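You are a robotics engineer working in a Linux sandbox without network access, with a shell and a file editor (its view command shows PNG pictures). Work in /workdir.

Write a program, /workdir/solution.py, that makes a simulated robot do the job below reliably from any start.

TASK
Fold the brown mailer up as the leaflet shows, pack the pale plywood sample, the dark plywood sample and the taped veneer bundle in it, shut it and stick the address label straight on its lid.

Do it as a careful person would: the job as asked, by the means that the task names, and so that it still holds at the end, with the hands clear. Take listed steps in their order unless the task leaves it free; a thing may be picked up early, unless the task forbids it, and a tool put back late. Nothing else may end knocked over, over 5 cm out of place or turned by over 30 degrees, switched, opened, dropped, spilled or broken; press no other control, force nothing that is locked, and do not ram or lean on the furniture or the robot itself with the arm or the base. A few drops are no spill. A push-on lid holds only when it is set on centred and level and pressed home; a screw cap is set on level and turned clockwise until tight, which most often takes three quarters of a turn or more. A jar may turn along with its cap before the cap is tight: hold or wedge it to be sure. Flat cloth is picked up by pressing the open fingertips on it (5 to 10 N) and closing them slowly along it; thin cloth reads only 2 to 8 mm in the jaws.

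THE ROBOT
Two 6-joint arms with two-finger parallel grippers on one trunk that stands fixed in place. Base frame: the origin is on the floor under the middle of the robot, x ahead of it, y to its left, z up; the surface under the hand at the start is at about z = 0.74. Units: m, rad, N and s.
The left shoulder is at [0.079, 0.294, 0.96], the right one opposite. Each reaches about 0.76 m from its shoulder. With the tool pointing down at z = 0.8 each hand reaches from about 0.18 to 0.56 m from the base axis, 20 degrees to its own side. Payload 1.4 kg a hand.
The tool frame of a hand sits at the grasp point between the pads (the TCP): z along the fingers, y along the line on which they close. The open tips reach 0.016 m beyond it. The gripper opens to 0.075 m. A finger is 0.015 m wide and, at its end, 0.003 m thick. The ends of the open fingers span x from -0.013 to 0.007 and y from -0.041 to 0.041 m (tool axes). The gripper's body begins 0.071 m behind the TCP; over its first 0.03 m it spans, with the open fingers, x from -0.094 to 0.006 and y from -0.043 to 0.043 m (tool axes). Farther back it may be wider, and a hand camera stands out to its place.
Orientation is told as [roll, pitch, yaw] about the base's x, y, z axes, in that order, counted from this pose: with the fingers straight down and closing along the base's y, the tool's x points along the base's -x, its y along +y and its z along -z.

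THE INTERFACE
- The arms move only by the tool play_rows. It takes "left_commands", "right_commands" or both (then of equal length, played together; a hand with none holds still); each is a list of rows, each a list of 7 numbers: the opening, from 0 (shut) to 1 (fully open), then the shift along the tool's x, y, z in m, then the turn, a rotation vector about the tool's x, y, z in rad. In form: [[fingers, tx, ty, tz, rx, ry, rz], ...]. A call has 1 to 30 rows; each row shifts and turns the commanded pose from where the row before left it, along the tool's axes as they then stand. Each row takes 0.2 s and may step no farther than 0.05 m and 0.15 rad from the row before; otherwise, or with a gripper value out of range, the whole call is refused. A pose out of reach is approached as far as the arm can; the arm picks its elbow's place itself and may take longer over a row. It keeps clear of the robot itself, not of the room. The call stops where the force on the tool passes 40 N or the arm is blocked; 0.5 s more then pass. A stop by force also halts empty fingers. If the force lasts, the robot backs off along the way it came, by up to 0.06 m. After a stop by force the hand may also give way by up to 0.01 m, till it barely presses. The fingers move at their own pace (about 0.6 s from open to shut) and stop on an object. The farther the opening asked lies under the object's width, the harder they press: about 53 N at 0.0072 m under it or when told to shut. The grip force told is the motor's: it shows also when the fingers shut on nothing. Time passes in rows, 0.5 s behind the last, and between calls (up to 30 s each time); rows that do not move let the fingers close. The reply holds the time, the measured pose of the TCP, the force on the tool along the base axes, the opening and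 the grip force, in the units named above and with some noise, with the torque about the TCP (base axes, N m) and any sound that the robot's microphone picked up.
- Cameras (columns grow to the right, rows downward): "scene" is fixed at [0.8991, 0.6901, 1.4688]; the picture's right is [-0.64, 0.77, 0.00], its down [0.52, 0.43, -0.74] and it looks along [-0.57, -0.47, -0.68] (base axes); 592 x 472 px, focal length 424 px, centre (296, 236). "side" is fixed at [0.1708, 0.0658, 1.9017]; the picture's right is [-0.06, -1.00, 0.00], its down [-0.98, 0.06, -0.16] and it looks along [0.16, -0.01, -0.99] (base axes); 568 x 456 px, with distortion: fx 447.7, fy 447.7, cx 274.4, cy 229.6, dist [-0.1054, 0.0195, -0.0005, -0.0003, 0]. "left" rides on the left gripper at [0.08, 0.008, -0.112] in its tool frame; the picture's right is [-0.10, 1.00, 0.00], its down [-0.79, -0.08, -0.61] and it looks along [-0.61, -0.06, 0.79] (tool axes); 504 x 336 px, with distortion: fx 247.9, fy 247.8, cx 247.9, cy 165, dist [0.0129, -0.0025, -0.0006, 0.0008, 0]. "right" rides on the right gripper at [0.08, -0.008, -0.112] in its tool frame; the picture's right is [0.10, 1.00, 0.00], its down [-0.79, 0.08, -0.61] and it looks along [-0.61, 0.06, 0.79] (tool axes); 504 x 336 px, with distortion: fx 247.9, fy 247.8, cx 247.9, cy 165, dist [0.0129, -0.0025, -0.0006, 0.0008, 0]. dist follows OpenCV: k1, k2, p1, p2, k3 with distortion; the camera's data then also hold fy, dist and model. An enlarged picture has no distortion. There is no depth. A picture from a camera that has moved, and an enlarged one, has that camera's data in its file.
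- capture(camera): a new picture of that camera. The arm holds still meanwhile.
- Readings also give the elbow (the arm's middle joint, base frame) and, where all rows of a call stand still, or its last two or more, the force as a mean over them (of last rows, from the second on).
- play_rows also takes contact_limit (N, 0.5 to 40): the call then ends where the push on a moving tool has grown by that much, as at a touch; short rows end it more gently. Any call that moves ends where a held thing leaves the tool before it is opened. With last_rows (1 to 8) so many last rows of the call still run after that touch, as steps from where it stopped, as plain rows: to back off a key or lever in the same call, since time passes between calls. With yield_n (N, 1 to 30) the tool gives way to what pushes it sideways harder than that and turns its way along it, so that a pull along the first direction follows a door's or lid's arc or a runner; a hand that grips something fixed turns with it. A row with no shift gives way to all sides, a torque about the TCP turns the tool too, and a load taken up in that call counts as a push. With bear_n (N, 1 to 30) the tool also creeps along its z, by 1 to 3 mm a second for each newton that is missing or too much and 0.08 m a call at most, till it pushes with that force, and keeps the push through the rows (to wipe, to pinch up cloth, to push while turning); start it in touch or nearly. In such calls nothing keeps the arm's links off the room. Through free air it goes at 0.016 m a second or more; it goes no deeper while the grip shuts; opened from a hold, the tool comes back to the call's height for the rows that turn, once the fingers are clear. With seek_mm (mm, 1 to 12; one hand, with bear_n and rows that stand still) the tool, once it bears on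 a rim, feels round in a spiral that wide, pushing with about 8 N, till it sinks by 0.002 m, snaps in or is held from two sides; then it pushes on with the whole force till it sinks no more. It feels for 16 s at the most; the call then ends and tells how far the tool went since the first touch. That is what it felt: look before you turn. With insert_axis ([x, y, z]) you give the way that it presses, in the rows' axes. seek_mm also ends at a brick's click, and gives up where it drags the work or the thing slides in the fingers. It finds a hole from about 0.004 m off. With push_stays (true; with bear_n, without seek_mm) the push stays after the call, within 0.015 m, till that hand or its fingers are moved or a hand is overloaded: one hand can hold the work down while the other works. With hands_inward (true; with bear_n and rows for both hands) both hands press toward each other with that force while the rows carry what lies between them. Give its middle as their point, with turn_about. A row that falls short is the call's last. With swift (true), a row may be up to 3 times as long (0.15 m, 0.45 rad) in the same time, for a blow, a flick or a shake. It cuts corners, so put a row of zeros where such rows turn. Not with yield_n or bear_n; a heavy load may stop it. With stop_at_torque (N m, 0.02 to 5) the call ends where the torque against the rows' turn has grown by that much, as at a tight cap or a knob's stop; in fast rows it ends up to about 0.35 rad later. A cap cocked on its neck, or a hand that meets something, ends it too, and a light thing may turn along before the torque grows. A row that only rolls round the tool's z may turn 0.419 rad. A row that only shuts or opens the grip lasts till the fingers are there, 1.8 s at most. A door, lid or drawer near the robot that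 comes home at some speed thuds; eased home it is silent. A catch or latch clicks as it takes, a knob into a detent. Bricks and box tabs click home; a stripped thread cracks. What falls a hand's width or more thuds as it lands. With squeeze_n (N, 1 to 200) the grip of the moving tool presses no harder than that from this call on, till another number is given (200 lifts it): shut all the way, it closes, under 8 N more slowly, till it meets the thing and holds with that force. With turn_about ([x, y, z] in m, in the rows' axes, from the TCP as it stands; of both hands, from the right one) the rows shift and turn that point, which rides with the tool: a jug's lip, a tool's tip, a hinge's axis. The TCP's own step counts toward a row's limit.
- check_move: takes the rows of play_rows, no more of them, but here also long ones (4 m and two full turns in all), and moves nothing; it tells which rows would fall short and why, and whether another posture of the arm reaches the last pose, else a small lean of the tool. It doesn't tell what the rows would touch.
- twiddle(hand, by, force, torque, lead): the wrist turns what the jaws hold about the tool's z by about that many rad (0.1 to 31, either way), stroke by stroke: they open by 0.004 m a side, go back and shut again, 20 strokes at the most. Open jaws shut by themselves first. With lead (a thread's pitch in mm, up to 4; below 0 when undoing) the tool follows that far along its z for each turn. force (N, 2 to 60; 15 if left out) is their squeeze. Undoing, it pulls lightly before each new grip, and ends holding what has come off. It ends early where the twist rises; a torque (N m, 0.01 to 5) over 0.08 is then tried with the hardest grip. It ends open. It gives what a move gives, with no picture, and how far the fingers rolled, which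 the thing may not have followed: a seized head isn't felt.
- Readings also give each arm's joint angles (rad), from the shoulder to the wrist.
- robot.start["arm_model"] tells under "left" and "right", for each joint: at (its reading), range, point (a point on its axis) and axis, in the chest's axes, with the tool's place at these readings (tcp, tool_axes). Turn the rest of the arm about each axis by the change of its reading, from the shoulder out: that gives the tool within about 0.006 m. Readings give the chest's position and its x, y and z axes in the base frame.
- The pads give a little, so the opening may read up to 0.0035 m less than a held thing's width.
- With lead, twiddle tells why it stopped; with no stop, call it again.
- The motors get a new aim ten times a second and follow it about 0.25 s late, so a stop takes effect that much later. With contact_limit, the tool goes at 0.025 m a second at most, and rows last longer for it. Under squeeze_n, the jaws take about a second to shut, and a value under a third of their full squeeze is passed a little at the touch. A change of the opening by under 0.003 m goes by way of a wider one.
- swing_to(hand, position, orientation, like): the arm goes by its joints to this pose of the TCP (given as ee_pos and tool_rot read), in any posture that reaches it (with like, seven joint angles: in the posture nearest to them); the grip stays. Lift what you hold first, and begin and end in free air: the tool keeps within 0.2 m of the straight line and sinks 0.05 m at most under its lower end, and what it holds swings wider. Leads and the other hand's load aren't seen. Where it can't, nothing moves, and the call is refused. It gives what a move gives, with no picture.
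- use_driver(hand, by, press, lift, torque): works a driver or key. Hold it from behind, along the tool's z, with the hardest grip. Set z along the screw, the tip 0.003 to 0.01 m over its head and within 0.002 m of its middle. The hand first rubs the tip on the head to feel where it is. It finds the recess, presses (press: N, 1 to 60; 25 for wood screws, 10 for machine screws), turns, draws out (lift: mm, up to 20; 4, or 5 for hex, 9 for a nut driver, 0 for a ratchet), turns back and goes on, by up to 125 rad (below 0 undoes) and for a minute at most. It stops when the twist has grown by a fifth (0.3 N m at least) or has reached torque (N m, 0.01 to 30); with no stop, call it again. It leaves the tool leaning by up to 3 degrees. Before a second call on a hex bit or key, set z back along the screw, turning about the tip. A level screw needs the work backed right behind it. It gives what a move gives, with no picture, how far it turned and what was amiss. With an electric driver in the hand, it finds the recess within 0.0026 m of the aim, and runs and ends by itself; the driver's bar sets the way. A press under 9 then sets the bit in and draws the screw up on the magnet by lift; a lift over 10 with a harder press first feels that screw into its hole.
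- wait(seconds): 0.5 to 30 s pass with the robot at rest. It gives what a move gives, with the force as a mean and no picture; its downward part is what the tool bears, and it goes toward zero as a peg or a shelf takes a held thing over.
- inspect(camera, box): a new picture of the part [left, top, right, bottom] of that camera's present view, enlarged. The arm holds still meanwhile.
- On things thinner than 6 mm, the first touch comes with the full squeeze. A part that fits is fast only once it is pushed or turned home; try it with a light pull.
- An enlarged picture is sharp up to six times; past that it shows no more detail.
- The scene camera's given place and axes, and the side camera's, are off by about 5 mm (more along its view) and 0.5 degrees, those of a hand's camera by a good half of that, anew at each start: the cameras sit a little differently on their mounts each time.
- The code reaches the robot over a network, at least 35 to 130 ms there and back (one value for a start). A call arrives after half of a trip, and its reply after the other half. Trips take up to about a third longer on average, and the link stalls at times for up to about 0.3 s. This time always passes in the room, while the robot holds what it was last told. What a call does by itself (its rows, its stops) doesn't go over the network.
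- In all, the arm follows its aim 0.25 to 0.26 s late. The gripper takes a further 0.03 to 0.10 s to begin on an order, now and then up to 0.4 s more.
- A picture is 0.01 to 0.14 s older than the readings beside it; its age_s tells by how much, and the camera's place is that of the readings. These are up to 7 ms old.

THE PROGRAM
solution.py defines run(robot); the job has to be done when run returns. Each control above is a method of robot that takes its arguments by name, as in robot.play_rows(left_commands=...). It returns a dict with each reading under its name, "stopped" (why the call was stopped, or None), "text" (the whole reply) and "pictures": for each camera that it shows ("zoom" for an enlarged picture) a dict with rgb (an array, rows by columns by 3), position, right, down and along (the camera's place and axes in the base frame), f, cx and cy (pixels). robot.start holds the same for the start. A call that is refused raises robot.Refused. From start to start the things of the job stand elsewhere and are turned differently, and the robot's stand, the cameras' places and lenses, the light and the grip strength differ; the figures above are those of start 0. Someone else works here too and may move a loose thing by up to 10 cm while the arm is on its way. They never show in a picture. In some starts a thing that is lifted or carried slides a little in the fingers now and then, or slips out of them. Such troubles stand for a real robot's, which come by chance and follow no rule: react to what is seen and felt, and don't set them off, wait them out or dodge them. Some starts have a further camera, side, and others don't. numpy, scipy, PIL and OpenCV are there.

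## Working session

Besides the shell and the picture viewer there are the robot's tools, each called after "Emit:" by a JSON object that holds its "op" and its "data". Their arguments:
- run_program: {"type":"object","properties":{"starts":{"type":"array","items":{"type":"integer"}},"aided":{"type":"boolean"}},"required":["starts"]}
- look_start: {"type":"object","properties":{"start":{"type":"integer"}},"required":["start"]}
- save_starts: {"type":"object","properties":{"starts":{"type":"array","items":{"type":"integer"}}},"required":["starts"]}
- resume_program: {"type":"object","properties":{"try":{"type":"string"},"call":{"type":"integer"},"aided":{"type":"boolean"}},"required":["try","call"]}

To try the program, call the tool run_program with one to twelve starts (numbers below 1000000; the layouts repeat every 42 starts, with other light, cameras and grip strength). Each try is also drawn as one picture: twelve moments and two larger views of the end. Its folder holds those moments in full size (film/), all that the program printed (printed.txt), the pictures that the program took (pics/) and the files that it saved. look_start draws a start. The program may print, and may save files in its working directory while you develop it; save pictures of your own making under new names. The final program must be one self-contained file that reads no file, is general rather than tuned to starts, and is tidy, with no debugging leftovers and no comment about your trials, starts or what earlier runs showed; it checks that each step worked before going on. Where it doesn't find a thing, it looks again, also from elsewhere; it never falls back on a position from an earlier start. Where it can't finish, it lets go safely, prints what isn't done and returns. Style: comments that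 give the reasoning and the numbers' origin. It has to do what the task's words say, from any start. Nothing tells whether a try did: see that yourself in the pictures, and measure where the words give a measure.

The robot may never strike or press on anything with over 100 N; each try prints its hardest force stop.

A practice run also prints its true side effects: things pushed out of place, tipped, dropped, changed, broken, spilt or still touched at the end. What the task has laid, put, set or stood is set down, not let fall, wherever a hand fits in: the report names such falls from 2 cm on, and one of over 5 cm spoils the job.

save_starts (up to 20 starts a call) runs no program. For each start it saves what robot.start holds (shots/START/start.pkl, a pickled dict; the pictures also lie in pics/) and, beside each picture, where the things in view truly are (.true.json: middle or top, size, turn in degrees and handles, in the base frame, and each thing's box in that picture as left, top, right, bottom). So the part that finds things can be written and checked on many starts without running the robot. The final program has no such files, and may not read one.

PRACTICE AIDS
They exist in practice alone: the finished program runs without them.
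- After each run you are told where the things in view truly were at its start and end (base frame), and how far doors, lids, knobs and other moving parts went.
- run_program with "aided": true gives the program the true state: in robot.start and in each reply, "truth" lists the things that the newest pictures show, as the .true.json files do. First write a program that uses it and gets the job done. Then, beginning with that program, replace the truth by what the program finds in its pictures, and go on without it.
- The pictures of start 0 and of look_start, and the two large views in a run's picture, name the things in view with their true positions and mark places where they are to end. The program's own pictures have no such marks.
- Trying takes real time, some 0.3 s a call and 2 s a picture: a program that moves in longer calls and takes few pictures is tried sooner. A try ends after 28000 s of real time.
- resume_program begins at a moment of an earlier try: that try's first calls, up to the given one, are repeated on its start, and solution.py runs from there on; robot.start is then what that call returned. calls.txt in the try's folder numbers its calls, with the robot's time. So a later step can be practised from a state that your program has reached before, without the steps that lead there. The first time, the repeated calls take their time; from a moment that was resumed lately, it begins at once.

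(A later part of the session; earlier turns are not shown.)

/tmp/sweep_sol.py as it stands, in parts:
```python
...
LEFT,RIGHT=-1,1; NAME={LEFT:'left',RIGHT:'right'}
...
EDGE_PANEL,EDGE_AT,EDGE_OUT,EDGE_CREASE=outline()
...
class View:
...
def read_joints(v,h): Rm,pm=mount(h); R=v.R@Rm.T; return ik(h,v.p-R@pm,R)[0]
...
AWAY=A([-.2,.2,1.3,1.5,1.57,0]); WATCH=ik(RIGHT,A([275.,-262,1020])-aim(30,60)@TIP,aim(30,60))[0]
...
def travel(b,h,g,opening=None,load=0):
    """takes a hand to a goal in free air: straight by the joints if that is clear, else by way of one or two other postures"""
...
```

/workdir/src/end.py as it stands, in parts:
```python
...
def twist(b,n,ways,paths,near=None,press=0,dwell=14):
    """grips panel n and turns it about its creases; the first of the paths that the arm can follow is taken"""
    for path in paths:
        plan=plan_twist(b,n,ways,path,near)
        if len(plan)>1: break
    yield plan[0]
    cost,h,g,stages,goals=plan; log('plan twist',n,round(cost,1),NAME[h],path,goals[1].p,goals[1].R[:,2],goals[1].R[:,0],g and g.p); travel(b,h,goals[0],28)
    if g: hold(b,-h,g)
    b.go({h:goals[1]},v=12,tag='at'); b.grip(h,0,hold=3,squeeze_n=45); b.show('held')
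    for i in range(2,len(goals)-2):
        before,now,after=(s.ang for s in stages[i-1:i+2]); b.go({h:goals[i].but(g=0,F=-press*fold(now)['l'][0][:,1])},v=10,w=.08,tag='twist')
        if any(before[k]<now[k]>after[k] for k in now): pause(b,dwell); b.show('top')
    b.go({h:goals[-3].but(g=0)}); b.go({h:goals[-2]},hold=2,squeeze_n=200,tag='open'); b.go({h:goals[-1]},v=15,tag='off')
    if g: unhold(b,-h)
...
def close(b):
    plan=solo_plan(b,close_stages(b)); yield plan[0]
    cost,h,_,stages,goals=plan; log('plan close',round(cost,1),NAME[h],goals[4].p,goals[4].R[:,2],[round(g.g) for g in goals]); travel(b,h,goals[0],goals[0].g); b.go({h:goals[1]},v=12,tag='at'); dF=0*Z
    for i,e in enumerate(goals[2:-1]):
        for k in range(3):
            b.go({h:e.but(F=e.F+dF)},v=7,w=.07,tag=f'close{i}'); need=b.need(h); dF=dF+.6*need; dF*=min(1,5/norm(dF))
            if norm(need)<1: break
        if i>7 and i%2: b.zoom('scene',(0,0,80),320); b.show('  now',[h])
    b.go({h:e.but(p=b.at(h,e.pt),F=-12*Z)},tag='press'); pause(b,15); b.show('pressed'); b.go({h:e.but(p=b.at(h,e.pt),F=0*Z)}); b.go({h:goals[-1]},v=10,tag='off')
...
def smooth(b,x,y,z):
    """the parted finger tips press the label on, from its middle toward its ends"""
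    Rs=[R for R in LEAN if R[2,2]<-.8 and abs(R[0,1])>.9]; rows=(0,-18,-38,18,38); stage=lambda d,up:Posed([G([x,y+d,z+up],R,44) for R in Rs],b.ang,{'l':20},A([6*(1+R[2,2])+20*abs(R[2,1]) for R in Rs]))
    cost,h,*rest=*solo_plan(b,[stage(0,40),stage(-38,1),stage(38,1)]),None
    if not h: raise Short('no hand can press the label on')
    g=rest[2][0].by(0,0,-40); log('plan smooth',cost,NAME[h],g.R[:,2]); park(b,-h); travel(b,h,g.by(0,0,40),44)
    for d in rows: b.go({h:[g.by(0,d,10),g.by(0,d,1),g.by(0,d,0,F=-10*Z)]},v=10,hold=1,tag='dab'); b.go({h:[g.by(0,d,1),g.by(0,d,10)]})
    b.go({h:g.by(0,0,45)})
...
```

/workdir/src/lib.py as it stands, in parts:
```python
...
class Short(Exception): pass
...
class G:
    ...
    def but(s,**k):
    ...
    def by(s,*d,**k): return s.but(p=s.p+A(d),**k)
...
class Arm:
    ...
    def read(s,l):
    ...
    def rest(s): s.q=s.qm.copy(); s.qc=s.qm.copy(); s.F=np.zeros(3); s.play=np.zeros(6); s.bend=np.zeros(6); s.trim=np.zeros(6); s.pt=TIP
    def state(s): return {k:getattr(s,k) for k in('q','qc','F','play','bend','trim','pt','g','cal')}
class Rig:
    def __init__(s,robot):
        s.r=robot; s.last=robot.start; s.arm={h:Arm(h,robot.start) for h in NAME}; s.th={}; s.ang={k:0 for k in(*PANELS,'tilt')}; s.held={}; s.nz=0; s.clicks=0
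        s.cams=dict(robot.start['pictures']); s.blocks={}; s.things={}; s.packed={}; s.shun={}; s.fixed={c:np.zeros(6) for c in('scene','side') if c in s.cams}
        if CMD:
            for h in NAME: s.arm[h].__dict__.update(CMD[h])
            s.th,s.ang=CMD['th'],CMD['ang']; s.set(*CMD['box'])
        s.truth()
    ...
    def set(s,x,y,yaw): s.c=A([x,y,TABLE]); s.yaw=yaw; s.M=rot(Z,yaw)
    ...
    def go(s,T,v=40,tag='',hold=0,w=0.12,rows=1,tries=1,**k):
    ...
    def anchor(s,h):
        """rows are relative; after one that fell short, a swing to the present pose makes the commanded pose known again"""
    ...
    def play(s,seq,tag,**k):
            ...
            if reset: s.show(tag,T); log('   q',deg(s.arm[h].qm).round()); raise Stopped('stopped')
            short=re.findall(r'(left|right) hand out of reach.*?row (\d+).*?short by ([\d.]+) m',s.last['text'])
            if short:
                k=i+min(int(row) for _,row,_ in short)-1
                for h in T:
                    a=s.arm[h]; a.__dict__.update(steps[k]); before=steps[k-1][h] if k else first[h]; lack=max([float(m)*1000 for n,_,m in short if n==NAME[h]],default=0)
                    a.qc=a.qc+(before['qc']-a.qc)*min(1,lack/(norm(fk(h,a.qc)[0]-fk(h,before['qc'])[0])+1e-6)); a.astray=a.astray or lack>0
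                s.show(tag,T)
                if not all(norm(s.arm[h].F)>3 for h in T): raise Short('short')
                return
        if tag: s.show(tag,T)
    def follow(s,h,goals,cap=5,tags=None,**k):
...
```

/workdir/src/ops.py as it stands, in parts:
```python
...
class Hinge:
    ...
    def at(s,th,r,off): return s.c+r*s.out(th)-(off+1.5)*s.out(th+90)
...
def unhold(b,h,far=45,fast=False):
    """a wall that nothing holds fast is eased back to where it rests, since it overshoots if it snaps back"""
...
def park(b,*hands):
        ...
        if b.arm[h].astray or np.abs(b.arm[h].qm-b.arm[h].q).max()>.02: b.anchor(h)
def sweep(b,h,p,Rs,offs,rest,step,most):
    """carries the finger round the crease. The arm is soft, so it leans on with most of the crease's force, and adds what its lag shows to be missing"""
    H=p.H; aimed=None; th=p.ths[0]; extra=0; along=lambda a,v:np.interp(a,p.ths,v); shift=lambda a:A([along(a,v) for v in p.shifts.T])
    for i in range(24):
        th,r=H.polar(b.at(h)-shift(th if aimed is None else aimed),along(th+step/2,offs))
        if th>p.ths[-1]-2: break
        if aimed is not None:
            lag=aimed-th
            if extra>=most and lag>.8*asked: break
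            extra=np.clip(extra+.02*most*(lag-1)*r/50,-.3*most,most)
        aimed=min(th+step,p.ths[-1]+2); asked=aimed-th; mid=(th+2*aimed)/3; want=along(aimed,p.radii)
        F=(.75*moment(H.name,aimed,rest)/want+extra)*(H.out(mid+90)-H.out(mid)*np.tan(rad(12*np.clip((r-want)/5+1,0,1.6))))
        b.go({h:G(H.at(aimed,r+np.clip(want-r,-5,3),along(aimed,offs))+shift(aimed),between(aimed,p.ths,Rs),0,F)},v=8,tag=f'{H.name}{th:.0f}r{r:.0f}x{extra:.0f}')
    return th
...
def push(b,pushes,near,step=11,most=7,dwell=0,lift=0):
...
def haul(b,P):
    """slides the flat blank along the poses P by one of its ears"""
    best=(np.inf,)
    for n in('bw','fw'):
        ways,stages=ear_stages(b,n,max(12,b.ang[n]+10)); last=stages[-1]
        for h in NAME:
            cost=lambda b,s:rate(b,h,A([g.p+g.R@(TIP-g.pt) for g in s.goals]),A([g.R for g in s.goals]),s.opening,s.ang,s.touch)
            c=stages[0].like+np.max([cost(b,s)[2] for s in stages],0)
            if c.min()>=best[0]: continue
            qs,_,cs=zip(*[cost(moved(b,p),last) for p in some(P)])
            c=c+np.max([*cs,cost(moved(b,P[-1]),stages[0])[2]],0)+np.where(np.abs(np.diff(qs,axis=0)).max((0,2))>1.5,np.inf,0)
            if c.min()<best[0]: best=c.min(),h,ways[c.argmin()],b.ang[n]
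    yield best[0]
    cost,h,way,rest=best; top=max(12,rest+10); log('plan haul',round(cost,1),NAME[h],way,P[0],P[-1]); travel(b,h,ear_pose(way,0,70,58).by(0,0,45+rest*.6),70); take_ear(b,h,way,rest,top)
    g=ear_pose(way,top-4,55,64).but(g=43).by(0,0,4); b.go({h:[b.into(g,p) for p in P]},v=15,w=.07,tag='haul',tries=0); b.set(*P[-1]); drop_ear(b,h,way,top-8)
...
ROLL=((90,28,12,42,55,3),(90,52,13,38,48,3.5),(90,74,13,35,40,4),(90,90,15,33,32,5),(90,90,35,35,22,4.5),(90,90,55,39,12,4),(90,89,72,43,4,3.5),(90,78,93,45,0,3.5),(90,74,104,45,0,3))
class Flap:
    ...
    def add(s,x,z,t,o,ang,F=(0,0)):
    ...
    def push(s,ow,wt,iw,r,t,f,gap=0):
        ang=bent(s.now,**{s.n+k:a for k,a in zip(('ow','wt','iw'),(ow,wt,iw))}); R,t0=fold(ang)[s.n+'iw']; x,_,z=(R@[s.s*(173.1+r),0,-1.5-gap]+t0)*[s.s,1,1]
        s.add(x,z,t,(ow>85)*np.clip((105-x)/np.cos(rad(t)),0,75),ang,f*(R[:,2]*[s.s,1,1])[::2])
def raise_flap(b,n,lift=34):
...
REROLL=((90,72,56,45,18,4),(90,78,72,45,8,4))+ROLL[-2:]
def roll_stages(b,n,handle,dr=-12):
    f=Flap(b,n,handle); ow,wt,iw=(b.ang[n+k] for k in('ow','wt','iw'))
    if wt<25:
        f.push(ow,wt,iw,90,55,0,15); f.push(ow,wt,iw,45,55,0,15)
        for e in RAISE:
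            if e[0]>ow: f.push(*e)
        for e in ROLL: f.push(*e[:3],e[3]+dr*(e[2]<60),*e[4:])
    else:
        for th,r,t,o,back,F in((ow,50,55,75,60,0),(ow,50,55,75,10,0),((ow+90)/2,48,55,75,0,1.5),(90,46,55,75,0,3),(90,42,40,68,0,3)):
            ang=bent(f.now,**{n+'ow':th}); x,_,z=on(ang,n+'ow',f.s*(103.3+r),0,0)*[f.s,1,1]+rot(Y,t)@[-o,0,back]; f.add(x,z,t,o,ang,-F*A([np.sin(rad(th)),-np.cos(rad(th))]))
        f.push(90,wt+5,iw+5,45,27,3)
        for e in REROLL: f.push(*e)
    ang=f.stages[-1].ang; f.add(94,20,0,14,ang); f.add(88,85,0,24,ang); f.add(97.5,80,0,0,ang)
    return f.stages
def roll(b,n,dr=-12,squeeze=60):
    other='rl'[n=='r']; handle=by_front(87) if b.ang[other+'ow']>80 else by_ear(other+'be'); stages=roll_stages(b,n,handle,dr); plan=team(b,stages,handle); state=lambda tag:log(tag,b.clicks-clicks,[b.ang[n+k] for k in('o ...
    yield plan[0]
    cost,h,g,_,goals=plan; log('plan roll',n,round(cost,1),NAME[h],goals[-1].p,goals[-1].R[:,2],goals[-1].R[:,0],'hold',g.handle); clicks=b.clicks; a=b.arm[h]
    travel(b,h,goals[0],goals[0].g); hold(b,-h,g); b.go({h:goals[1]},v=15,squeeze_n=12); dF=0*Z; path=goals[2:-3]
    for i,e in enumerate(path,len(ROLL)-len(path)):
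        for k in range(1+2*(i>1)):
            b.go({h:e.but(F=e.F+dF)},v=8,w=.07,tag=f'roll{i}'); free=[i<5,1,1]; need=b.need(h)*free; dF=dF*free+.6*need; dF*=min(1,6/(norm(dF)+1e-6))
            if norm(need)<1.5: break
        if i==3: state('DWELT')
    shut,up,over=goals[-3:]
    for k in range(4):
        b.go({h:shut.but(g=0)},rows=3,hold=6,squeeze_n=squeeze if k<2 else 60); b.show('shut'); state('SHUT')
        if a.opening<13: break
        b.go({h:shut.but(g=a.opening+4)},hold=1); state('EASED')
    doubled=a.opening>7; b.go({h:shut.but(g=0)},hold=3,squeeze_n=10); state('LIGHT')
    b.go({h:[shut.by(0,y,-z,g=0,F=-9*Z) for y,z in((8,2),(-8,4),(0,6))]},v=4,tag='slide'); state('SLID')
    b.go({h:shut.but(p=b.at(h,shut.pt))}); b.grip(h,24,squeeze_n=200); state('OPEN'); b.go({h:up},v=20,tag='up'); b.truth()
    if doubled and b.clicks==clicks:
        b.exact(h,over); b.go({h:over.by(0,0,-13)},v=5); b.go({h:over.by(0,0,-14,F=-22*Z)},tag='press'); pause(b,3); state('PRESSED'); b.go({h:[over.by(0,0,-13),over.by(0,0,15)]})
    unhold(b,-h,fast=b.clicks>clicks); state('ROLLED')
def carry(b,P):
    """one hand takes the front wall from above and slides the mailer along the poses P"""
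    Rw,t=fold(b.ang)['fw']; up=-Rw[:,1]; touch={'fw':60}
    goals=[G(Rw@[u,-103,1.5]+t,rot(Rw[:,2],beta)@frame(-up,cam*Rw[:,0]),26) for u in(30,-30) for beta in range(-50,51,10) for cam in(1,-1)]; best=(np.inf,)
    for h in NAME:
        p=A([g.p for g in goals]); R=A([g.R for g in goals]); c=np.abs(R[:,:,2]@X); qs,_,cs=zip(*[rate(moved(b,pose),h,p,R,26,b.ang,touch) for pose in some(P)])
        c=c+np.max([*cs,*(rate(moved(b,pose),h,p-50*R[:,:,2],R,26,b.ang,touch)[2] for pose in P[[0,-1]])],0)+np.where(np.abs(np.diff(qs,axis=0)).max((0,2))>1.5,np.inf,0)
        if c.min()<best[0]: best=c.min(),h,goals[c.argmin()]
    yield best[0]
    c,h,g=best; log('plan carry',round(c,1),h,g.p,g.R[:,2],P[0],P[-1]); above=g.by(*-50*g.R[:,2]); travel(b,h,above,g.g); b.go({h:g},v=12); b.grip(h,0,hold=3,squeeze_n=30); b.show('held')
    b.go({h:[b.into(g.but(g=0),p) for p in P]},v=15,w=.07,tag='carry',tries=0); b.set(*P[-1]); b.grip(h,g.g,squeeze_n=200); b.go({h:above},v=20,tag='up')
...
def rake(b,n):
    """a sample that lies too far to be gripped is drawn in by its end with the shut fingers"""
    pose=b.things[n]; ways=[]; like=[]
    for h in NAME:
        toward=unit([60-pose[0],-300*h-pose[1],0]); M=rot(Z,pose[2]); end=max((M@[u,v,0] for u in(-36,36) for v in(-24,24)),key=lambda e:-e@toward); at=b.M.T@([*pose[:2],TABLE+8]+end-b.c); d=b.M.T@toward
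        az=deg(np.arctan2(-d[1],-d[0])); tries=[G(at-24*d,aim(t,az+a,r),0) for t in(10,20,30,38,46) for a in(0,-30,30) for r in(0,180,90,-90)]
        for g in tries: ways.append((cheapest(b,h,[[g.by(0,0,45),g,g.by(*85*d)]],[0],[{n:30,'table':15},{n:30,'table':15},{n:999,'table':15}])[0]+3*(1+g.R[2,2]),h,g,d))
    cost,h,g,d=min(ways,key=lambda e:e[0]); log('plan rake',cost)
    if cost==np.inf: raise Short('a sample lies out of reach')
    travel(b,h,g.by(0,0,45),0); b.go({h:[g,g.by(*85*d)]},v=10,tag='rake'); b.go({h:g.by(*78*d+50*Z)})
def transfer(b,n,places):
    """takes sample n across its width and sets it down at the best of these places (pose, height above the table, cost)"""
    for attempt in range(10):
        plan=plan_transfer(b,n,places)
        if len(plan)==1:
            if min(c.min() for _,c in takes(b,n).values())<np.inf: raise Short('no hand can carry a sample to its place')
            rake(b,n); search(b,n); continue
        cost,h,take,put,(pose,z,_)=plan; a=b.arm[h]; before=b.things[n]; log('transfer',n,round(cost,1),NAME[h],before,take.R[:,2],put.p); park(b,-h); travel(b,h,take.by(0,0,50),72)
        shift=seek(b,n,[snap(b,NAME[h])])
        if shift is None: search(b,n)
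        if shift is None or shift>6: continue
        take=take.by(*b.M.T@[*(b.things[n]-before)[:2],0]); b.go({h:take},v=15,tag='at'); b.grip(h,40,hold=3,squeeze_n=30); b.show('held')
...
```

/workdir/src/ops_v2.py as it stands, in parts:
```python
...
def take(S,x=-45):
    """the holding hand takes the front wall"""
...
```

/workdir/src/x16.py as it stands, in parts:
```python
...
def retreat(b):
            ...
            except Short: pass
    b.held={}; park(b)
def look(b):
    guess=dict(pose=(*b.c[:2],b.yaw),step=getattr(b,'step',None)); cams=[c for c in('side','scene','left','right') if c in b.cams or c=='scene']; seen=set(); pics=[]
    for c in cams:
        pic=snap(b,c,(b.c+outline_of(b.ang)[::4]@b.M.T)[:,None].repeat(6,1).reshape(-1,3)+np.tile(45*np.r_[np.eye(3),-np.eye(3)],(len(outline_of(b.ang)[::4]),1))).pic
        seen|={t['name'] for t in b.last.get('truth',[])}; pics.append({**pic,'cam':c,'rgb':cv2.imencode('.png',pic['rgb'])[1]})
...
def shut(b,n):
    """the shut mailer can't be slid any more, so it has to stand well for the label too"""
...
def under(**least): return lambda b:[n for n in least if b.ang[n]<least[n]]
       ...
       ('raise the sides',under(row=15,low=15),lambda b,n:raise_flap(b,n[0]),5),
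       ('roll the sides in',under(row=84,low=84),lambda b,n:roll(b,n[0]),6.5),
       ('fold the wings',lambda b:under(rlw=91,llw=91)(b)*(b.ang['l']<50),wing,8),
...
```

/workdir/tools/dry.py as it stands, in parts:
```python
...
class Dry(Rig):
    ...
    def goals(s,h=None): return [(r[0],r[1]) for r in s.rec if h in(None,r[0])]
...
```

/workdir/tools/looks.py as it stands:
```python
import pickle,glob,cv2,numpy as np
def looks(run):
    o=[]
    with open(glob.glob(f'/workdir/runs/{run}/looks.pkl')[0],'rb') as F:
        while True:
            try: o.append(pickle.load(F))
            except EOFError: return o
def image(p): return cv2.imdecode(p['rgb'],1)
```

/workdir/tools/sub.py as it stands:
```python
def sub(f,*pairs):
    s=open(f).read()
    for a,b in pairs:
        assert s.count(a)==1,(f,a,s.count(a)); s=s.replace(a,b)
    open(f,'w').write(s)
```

```bash
cd /workdir; cp src/ops.py src/ops_v9.py; cp src/x16.py src/x17.py; cat > /tmp/e1.py <<'EOF'
exec(open('tools/sub.py').read())
sub('src/ops.py',
("""        s.add(x,z,t,(ow>85)*np.clip((105-x)/np.cos(rad(t)),0,75),ang""",
"""        across=105+np.interp(wt+iw,[65,87,105],[7,3,0])-x; t=max(t,(wt+iw<100)*min(55,deg(np.arctan2(z-46,across))))
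        s.add(x,z,t,(ow>85)*np.clip(across/np.cos(rad(t)),0,75),ang"""),
("""        f.push(90,wt+5,iw+5,45,27,3)
        for e in REROLL: f.push(*e)
""","""        f.push(90,wt+5,iw+5,45 if iw>30 else 35,27,3)
        for e in REROLL if iw>30 else ROLL:
            if e[1]+e[2]>min(wt+iw+15,160): f.push(*e[:3],e[3]+dr*(e[2]<56),*e[4:])
"""),
("""        if i==3: state('DWELT')
""","""        if b.at(h,e.pt)[2]>e.p[2]+15: raise Short('the fingers are caught on the side wall')
"""),
("""    doubled=a.opening>7; b.go({h:shut.but(g=0)},hold=3,squeeze_n=10); state('LIGHT')
    b.go({h:[shut.by(0,y,-z,g=0,F=-9*Z) for y,z in((8,2),(-8,4),(0,6))]},v=4,tag='slide'); state('SLID')
""","""    doubled=6<a.opening<13
    for press,squeeze in((9,10),(16,18),(20,30))*doubled:
        b.go({h:shut.but(g=0)},hold=3,squeeze_n=squeeze); b.go({h:[shut.by(0,y,-z,g=0,F=-press*Z) for y,z in((8,2),(-8,4),(0,6))]},v=4,tag='slide'); state('SLID')
        if b.clicks>clicks: break
"""),
("""    unhold(b,-h,fast=b.clicks>clicks); state('ROLLED')
""","""    unhold(b,-h,fast=b.clicks>clicks); state('ROLLED')
    if b.clicks>clicks: b.latched.add(n)
"""),
("""def sweep(b,h,p""","""def alone(b,h):
    \"\"\"the other hand gets out of the way of one that works alone\"\"\"
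    if np.abs(b.arm[-h].q-AWAY).max()>.001: travel(b,-h,AWAY,75)
def sweep(b,h,p"""),
("P[0],P[-1]); travel(b,h,ear_pose","P[0],P[-1]); alone(b,h); travel(b,h,ear_pose"),
("above=g.by(*-50*g.R[:,2]); travel","above=g.by(*-50*g.R[:,2]); alone(b,h); travel"),
("park(b,-h); travel(b,h,take.by","alone(b,h); travel(b,h,take.by"),
("    travel(b,h,g.by(0,0,45),0); b.go({h:[g,g.by(*85*d)]}","    alone(b,h); travel(b,h,g.by(0,0,45),0); b.go({h:[g,g.by(*85*d)]}"),
)
sub('src/end.py',
("g and g.p); travel(b,h,goals[0],28)","g and g.p); alone(b,h); travel(b,h,goals[0],28)"),
("for g in goals]); travel(b,h,goals[0],goals[0].g)","for g in goals]); alone(b,h); travel(b,h,goals[0],goals[0].g)"),
("park(b,-h); travel(b,h,g.by(0,0,40),44)","alone(b,h); travel(b,h,g.by(0,0,40),44)"),
)
sub('src/lib.py',
("s.packed={}; s.shun={};","s.packed={}; s.latched=set(); s.shun={};"),
("""                if not all(norm(s.arm[h].F)>3 for h in T): raise Short('short')
                return
""","""                if all(norm(s.arm[h].F)>3 for h in T): return
                for h in T:
                    if s.arm[h].astray: s.arm[h].rest(); s.anchor(h)
                raise Short('short')
"""))
sub('src/x17.py',
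("""    b.held={}; park(b)
""","""    b.held={}
    for h in sorted(NAME,key=lambda h:-b.at(h)[2]):
        try: park(b,h)
        except Short: a=b.arm[h]; a.qm=WATCH.copy(); a.rest(); b.anchor(h)
"""),
("under(row=84,low=84),","lambda b:[n+'ow' for n in'rl' if n not in b.latched],"))
EOF
python3 /tmp/e1.py; cat tools/mock.py | head -80; cat tools/o.py
```

```text
# smoke test of solution.py on an ideal robot: mock.py START
import os,sys,pickle,json,glob
s0=int(sys.argv[1]); os.makedirs(f'/tmp/m_start{s0}',exist_ok=True); os.chdir(f'/tmp/m_start{s0}'); exec(open(os.environ.get('SOL','/workdir/solution.py')).read())
class Mock:
    Refused=Exception
    def __init__(s):
        s.start=pickle.load(open(f'/workdir/shots/{s0%42}/start.pkl','rb')); s.t=0; s.n=0
        s.start['truth']=[t for f in glob.glob(f'/workdir/shots/{s0%42}/pics/*.true.json') for t in json.load(open(f))['things']]
        if CMD:
            for h in NAME: s.start[NAME[h]+'_joint angles']=np.insert(CMD[h]['qc'],2,0)
            s.start['truth']=[]; ANG.update(CMD['ang'])
        s.pose={h:fk(h,np.delete(A(s.start[NAME[h]+'_joint angles']),2))[:2] for h in NAME}; s.l=dict(s.start,text='',stopped=None,truth=[]); s.l['text']='t: 0'
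    def play_rows(s,**k):
        for h in NAME:
            p,R=s.pose[h]
            for r in k.get(NAME[h]+'_commands',[]): p=p+R@A(r[1:4])*1000; R=R@expm(r[4:]); s.l[NAME[h]+'_opening']=r[0]*.075
            s.pose[h]=p,R; s.l[NAME[h]+'_joint angles']=np.insert(ik(h,p,R)[0],2,0)
        s.t+=.5+.2*max(len(k.get(n+'_commands',[])) for n in NAME.values()); s.l['t']=round(s.t,1); return dict(s.l)
    def capture(s,camera): return dict(s.l,pictures=s.start['pictures'])
    def inspect(s,**k): return dict(s.l)
    def wait(s,seconds): return dict(s.l)
    def swing_to(s,**k): return dict(s.l)
Rig.need=lambda s,h:A([0,0,1e-6]); Rig.at=lambda s,h,pt=TIP:s.goal(h,pt).p
ANG={k:0 for k in(*PANELS,'tilt')}; ANG.update({a.split('=')[0]:float(a.split('=')[1]) for a in sys.argv[2:]}); _tr=Rig.truth
def _t(s): _tr(s); s.ang=dict(ANG)
Rig.truth=_t; _b=Rig.box
def _box(s):
    if not hasattr(s,'boxed'): _b(s); s.boxed=1
Rig.box=_box
def after(name,f):
    old=globals()[name]
    def new(b,*a,**k):
        g=old(b,*a,**k); yield next(g); next(g,None); ANG.update(f(*a)); b.truth()
    globals()[name]=new
after('raise_flap',lambda n:{n+'ow':27}); after('raise_by_ear',lambda n,*a:{n:25}); after('erect',lambda n:{'bw':45}); after('twist',lambda n,*a:{n:50}); after('close',lambda:dict(l=90,tf=90))
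after('roll',lambda n:dict({n+k:90 for k in('ow','wt','iw')},fw=90,bw=90))
_tk=take_ear
def take_ear(b,h,*a):
    try: _tk(b,h,*a)
    except Short as e:
        if str(e)!='ear slips': raise
_s=sweep
def sweep(b,h,p,*a,**k): r=_s(b,h,p,*a,**k); ANG[p.H.name]={'fw':85,'bw':66,'rlw':97,'llw':97}.get(p.H.name,85); b.truth(); return r
def look(b): b.truth(); log('ANG',b.last['t'],A([*b.c[:2],b.yaw]).round())
def survey(b):
    b.box(); b.joints({h:WATCH for h in NAME},75); T={n.split()[0]:A([t['centre'][0]*1000,t['centre'][1]*1000,t['yaw']]) for n,t in b.th.items() if 'sample' in n or 'bundle' in n or n=='address label'}
    for n,k in zip(SAMPLES,('pale','dark','taped')): note(b,n,T[k])
    note_label(b,T['address']); views=[View(p) for c,p in m.start['pictures'].items() if c in b.fixed]; st=m.start
    for v in views: mask_arms(v,{h:(np.delete(A(st[NAME[h]+'_joint angles']),2),75,0) for h in NAME})
    known=footprint(b,25)|np.any([k.away(GRID*[1,1,0]+k.c*Z)<(55 if n=='feeder' else 30) for n,k in b.blocks.items()],0)|((GRID[...,0]<590)&(GRID[...,0]>200)&(np.abs(GRID[...,1]-40)<600)); b.blocks['clutter']=Clutter(views,known)
_rt=retreat
def retreat(b):
    if not os.path.exists('state.pkl'): pickle.dump({k:v for k,v in b.__dict__.items() if k not in('r','last','cams')},open('state.pkl','wb'))
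    if os.environ.get('STOP','1')=='1': raise KeyboardInterrupt
    _rt(b)
if os.path.exists('state.pkl'): os.remove('state.pkl')
seek=lambda *a:0; snap=lambda *a:None; find_label=lambda v:(0,0); fit_label=lambda v,p:(B.things['label'],1)
_rk=rake
def rake(b,n): _rk(b,n); note(b,n,b.things[n]-[50,0,0])
_rd=Arm.read
def _r(s,l): _rd(s,l); s.opening=47 if abs(s.opening-40)<.1 else s.opening
Arm.read=_r; _i=Rig.__init__
def _init(s,r): global B; B=s; _i(s,r)
Rig.__init__=_init
m=Mock(); t0=time.time()
try: run(m)
except KeyboardInterrupt: log('FAIL',[l for l in open('log.txt') if l.startswith('STEP')][-1:])
print('start',s0,'time',round(m.t),'cpu',round(time.time()-t0)); print(''.join(l[:170].rstrip()+'\n' for l in open('log.txt') if l.startswith(tuple(os.environ.get('SHOW','FAIL,RETRY,END,plan,transfer,label').split(',')))))
# offline planner bench
import os,sys,time
os.chdir('/tmp'); CMD=None
for _n in('lib','geo','vis','plan','see','ops','end'): exec(open(f'/workdir/src/{_n}.py').read())
os.chdir('/workdir')
class Off(Rig):
    def __init__(s,pose,**ang):
        s.ang=dict({k:0 for k in(*PANELS,'tilt')},**ang); s.set(*pose); s.blocks={}; s.things={}; s.packed={}; s.shun={}; s.arm={h:type('a',(),{'cal':USUAL*0}) for h in NAME}
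def taz(R):
    z=R[:,2]; t=deg(np.arccos(-z[2])); az=deg(np.arctan2(z[1],z[0])); r=logm(aim(t,az).T@R)[2]; return f'({t:.0f},{az:.0f},{deg(r):.0f})'
def tell(b,plan,full=1):
    if not plan or len(plan)==1: print('none'); return
    cost,h,g,stages,way=plan[:5]; print(round(cost,1),NAME[h],'hold',g and (g.p,taz(g.R),g.g))
    if full:
        C=rate(b,-h,g.p[None],g.R[None],g.g,b.ang,{'base':20})[1][0] if g else None
        for s,e in zip(stages,way):
            q,B,c=rate(b,h,e.p[None],e.R[None],e.g,s.ang,s.touch,e.pt)
            print('  ',e.p.round(),taz(e.R),deg(q[0]).round(),round(c[0],1),room(b,B[0],s.ang,s.touch,1),g and round(float(apart(B,C)[0])),g and room(b,C,s.ang,{'base':20},1),f'off{s.off(e.R[None])[0]:.0f}' if hasattr(s,'off') else '')
def log(*a): VERB and print(*a)
VERB=0
def solo(b,pushes):
    best=(np.inf,'.')
    for p in pushes:
        for h in NAME:
            o=choices(b,h,p.stages)
            if o: best=min(best,(chain(o)[0],NAME[h][0]))
    return best
def amap(f,ang,xs=(480,400,320),ys=(100,0,-100),yaws=(-180,-150,-120,-105,-90)):
    print('    '+' '.join(f'{a:<13}' for a in yaws))
    for x in xs:
        o=''
        for a in yaws:
            for y in ys:
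                b=Off((x,y,a),**ang); c,h=solo(b,f(b)); o+=f'{h}{min(c,99):<3.0f}' if c<np.inf else '.   '
            o+='| '
        print(x,o)
def counts(b,h,stages):
    o=[]
    for s in stages: p,l=s.place(POSES); o.append(int((rate(b,h,p,POSES,s.opening,s.ang,s.touch)[2]+l<np.inf).sum()))
    return o
def why(b,h,stages,k):
    for s in stages:
        e=s.goals[k]; R=b.M@e.R; q,m=ik(h,b.c+b.M@e.p-R@e.pt,R); B=balls(h,q,e.g); print('  ',e.p.round(),taz(e.R),e.g,deg(q).round(),round(deg(m)),room(b,B,s.ang,s.touch,1))
def hold_near(s): return lambda P:norm((P-[-10*s,0,0])[:,:2]*[1,2],axis=1)/40+np.where(s*P[:,0]>15,np.inf,0)
def blame(b,h,stages,ks=None,label=lambda k:k):
    for k in ks or range(len(stages[0].goals)):
        o=[]
        for i,s in enumerate(stages):
            e=s.goals[k]; R=b.M@e.R; q,m=ik(h,b.c+b.M@e.p-R@e.pt,R); B=balls(h,q,e.g); bad={n:v for n,v in room(b,B,s.ang,s.touch,1).items() if v[0]<.3}
            lim=np.minimum(q-LIM[:,0],LIM[:,1]-q)
            if deg(m)<4: o.append(f'{i}:q{lim.argmin()+1}({deg(m):.0f})')
            elif bad: o.append(f'{i}:'+','.join(f'{n}{v[1]}({v[0]})' for n,v in bad.items()))
        print(label(k),' '.join(o[:5]) or 'OK')
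BOX=dict(fw=90,bw=90,rfe=90,lfe=90,rbe=90,lbe=90,row=90,low=90,rwt=90,lwt=90,riw=90,liw=90)
def state(n):
    b=Off((400,0,-90)); b.__dict__.update(pickle.load(open(f'/tmp/m_start{n}/state.pkl','rb'))); return b
def plot(bs,name='view/s.png'):
    out=[]
    for b in bs:
        im=np.zeros(GRID.shape[:2]+(3,),np.uint8); c=b.blocks['clutter']; im[c.table>0]=(60,110,60); im[c.gap==0]=(0,0,200); im[footprint(b)]=(70,130,190)
        for n,k in b.blocks.items():
            if n!='clutter': im[k.away(GRID*[1,1,0]+k.c*Z)==0]=(255,255,255) if n=='label' else(40,40,40) if n=='feeder' else(150,220,240)
        out.append(im[::-1,::-1])
    out+=[0*out[0]]*(-len(out)%4); cv2.imwrite(name,np.vstack([np.hstack(out[i:i+4]) for i in range(0,len(out),4)]))
```

```bash
cd /workdir; cat > /tmp/v1.py <<'EOF'
exec(open('tools/looks.py').read())
L=looks('063_start37'); print(len(L))
rows=[]
for i in (3,7,9):
    l=L[i]; print(i,l['guess']['step'],{k:round(v) for k,v in l['ang'].items() if abs(v)>2},[ (p['cam'],image(p).shape,round(p['f'])) for p in l['pics']])
    ims=[image(p)[...,::-1] for p in l['pics']]
    rows.append(np.hstack([cv2.copyMakeBorder(im2:=cv2.resize(im,None,fx=(s:=min(500/im.shape[1],400/im.shape[0])),fy=s,interpolation=cv2.INTER_AREA),0,400-im2.shape[0],0,500-im2.shape[1],0) for im in ims]))
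cv2.imwrite('view/s.png',np.vstack(rows))
EOF
python3 /tmp/v1.py; for d in runs/06[123]*; do python3 -c "
exec(open('tools/looks.py').read()); L=looks('$(basename $d)'); print('$d',len(L),[p['cam'] for p in L[0]['pics']] if L else '')"; done
```

```text
24
3 ('<lambda>', 'fw') {'fw': 31} [('side', (453, 568, 3), 1069), ('scene', (472, 592, 3), 1802), ('left', (332, 504, 3), 386), ('right', (332, 504, 3), 527)]
7 ('<lambda>', 'rbe') {'fw': 85, 'bw': 42, 'rfe': -8, 'rbe': 86, 'lfe': -8, 'lbe': 87} [('side', (453, 568, 3), 1146), ('scene', (472, 592, 3), 1457), ('left', (332, 504, 3), 390), ('right', (332, 504, 3), 457)]
9 ('front_ear', 'rfe') {'fw': 86, 'bw': 40, 'rfe': 82, 'rbe': 86, 'lfe': 85, 'lbe': 87} [('side', (453, 568, 3), 1138), ('scene', (472, 592, 3), 1464), ('left', (332, 504, 3), 392), ('right', (332, 504, 3), 462)]
runs/061_start1 10 ['side', 'scene', 'left', 'right']
runs/061_start13 17 ['side', 'scene', 'left', 'right']
runs/061_start26 9 ['side', 'scene', 'left', 'right']
runs/061_start33 9 ['side', 'scene', 'left', 'right']
runs/061_start37 8 ['side', 'scene', 'left', 'right']
runs/061_start7 10 ['side', 'scene', 'left', 'right']
runs/062_start1 29 ['side', 'scene', 'left', 'right']
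runs/062_start26 5 ['side', 'scene', 'left', 'right']
runs/062_start33 21 ['side', 'scene', 'left', 'right']
runs/062_start37 28 ['side', 'scene', 'left', 'right']
runs/062_start40 20 ['side', 'scene', 'left', 'right']
runs/062_start7 21 ['side', 'scene', 'left', 'right']
runs/063_start13 24 ['side', 'scene', 'left', 'right']
runs/063_start18 19 ['side', 'scene', 'left', 'right']
runs/063_start2 18 ['side', 'scene', 'left', 'right']
runs/063_start3 16 ['side', 'scene', 'left', 'right']
runs/063_start37 24 ['side', 'scene', 'left', 'right']
runs/063_start40 20 ['side', 'scene', 'left', 'right']
runs/063_start5 4 ['side', 'scene', 'left', 'right']
runs/063_start9 25 ['side', 'scene', 'left', 'right']
```

View /workdir/view/s.png

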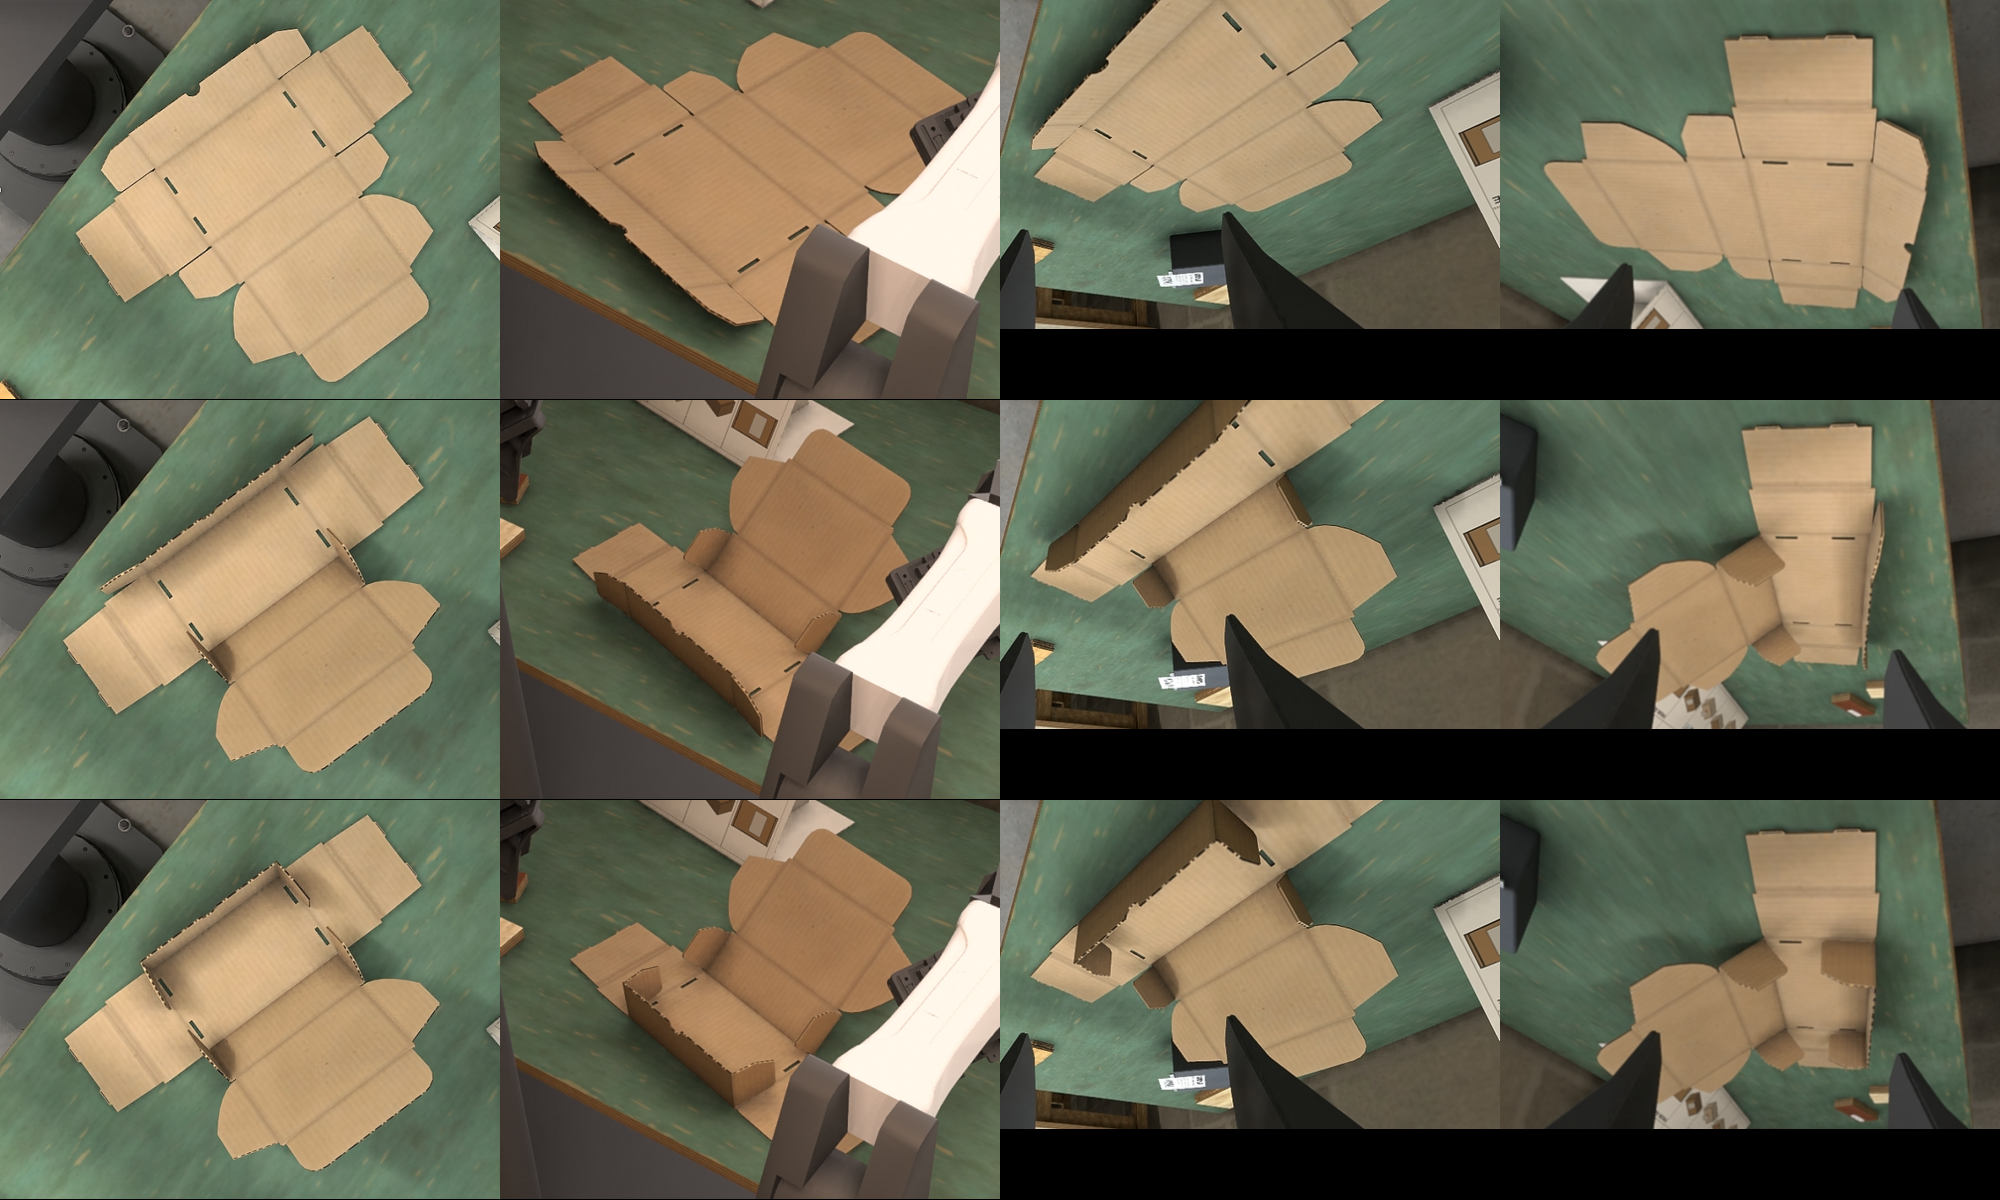

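```bash
cd /workdir; cat > /tmp/v1.py <<'EOF'
exec(open('tools/o.py').read()); exec(open('tools/looks.py').read())
L=looks('063_start37'); print(len(EDGE_AT),EDGE_CREASE.sum())
for i in (3,9):
  l=L[i]
  for p in l['pics']:
    v=View(dict(p,rgb=image(p))); print(p['cam'],v.c,v.f,v.k,v.R[:,2].round(3).tolist(),end=' ')
    if p['cam'] in('left','right'):
        h=RIGHT if p['cam']=='right' else LEFT; print(deg(read_joints(v,h)-l['arm'][h]['qm']).round(2).tolist())
    else: print(l['fixed'][p['cam']])
print(l['seen']); print(l['th']['brown mailer']); print(l['th'].keys())
EOF
python3 /tmp/v1.py
```

```text
1243 761
side [299.9 207.5] [1068.9 1068.9] [0. 0. 0. 0. 0.] [-0.049, 0.064, -0.997] [-0.  -0.   0.   0.6 -1.8  9.6]
scene [258.5 201.3] [1802.1 1802.1] [0. 0. 0. 0. 0.] [0.6, 0.387, -0.7] [ 0.   0.   0.  -5.9 -0.3  1.3]
left [124.1 266.3] [385.8 385.8] [0. 0. 0. 0. 0.] [0.412, -0.828, -0.38] [-0.29, 0.28, -0.03, -0.11, -0.07, -0.3]
right [269.8 348.6] [527. 527.] [0. 0. 0. 0. 0.] [0.41, 0.828, -0.382] [-0.19, 0.08, -0.06, 0.04, -0.04, -0.12]
side [305.4 212. ] [1138.2 1138.2] [0. 0. 0. 0. 0.] [-0.049, 0.064, -0.997] [-0.  -0.   0.   0.6 -1.8  9.6]
scene [271.2 250.7] [1464.3 1464.3] [0. 0. 0. 0. 0.] [0.6, 0.387, -0.7] [ 0.   0.   0.  -5.9 -0.3  1.3]
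left [126.1 270.4] [391.6 391.6] [0. 0. 0. 0. 0.] [0.413, -0.828, -0.379] [-0.0, 0.11, -0.0, -0.07, -0.01, -0.09]
right [281.6 305.6] [462. 462.] [0. 0. 0. 0. 0.] [0.412, 0.828, -0.38] [-0.19, -0.0, 0.01, 0.09, -0.07, -0.06]
{'brown mailer left lid wing', 'dark plywood sample', 'taped veneer bundle', 'brown mailer left wall top', 'brown mailer front wall', 'brown mailer left back ear', 'brown mailer inside', 'brown mailer', 'brown mailer left inner wall', 'address label', 'pale plywood sample', 'brown mailer right inner wall', 'brown mailer right wall top', 'brown mailer right front ear', 'brown mailer left outer wall', 'brown mailer left front ear'}
{'name': 'brown mailer', 'centre': [0.414, 0.103, 0.741], 'size': [0.206, 0.123, 0.003], 'yaw': -105.0, 'tilt': 0, 'foot_top_z': [0.74, 0.743]}
dict_keys(['brown mailer', 'pale plywood sample', 'brown mailer inside', 'dark plywood sample', 'taped veneer bundle', 'address label', 'brown mailer right inner wall', 'brown mailer right wall top', 'brown mailer left inner wall', 'brown mailer right front ear', 'brown mailer right outer wall', 'brown mailer left wall top', 'brown mailer left outer wall', 'brown mailer left front ear', 'brown mailer left back ear', 'brown mailer right back ear', 'brown mailer front wall', 'brown mailer left lid wing', 'brown mailer back wall', 'brown mailer lid', 'label feeder', 'brown mailer right lid wing', 'brown mailer tuck flap'])
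```

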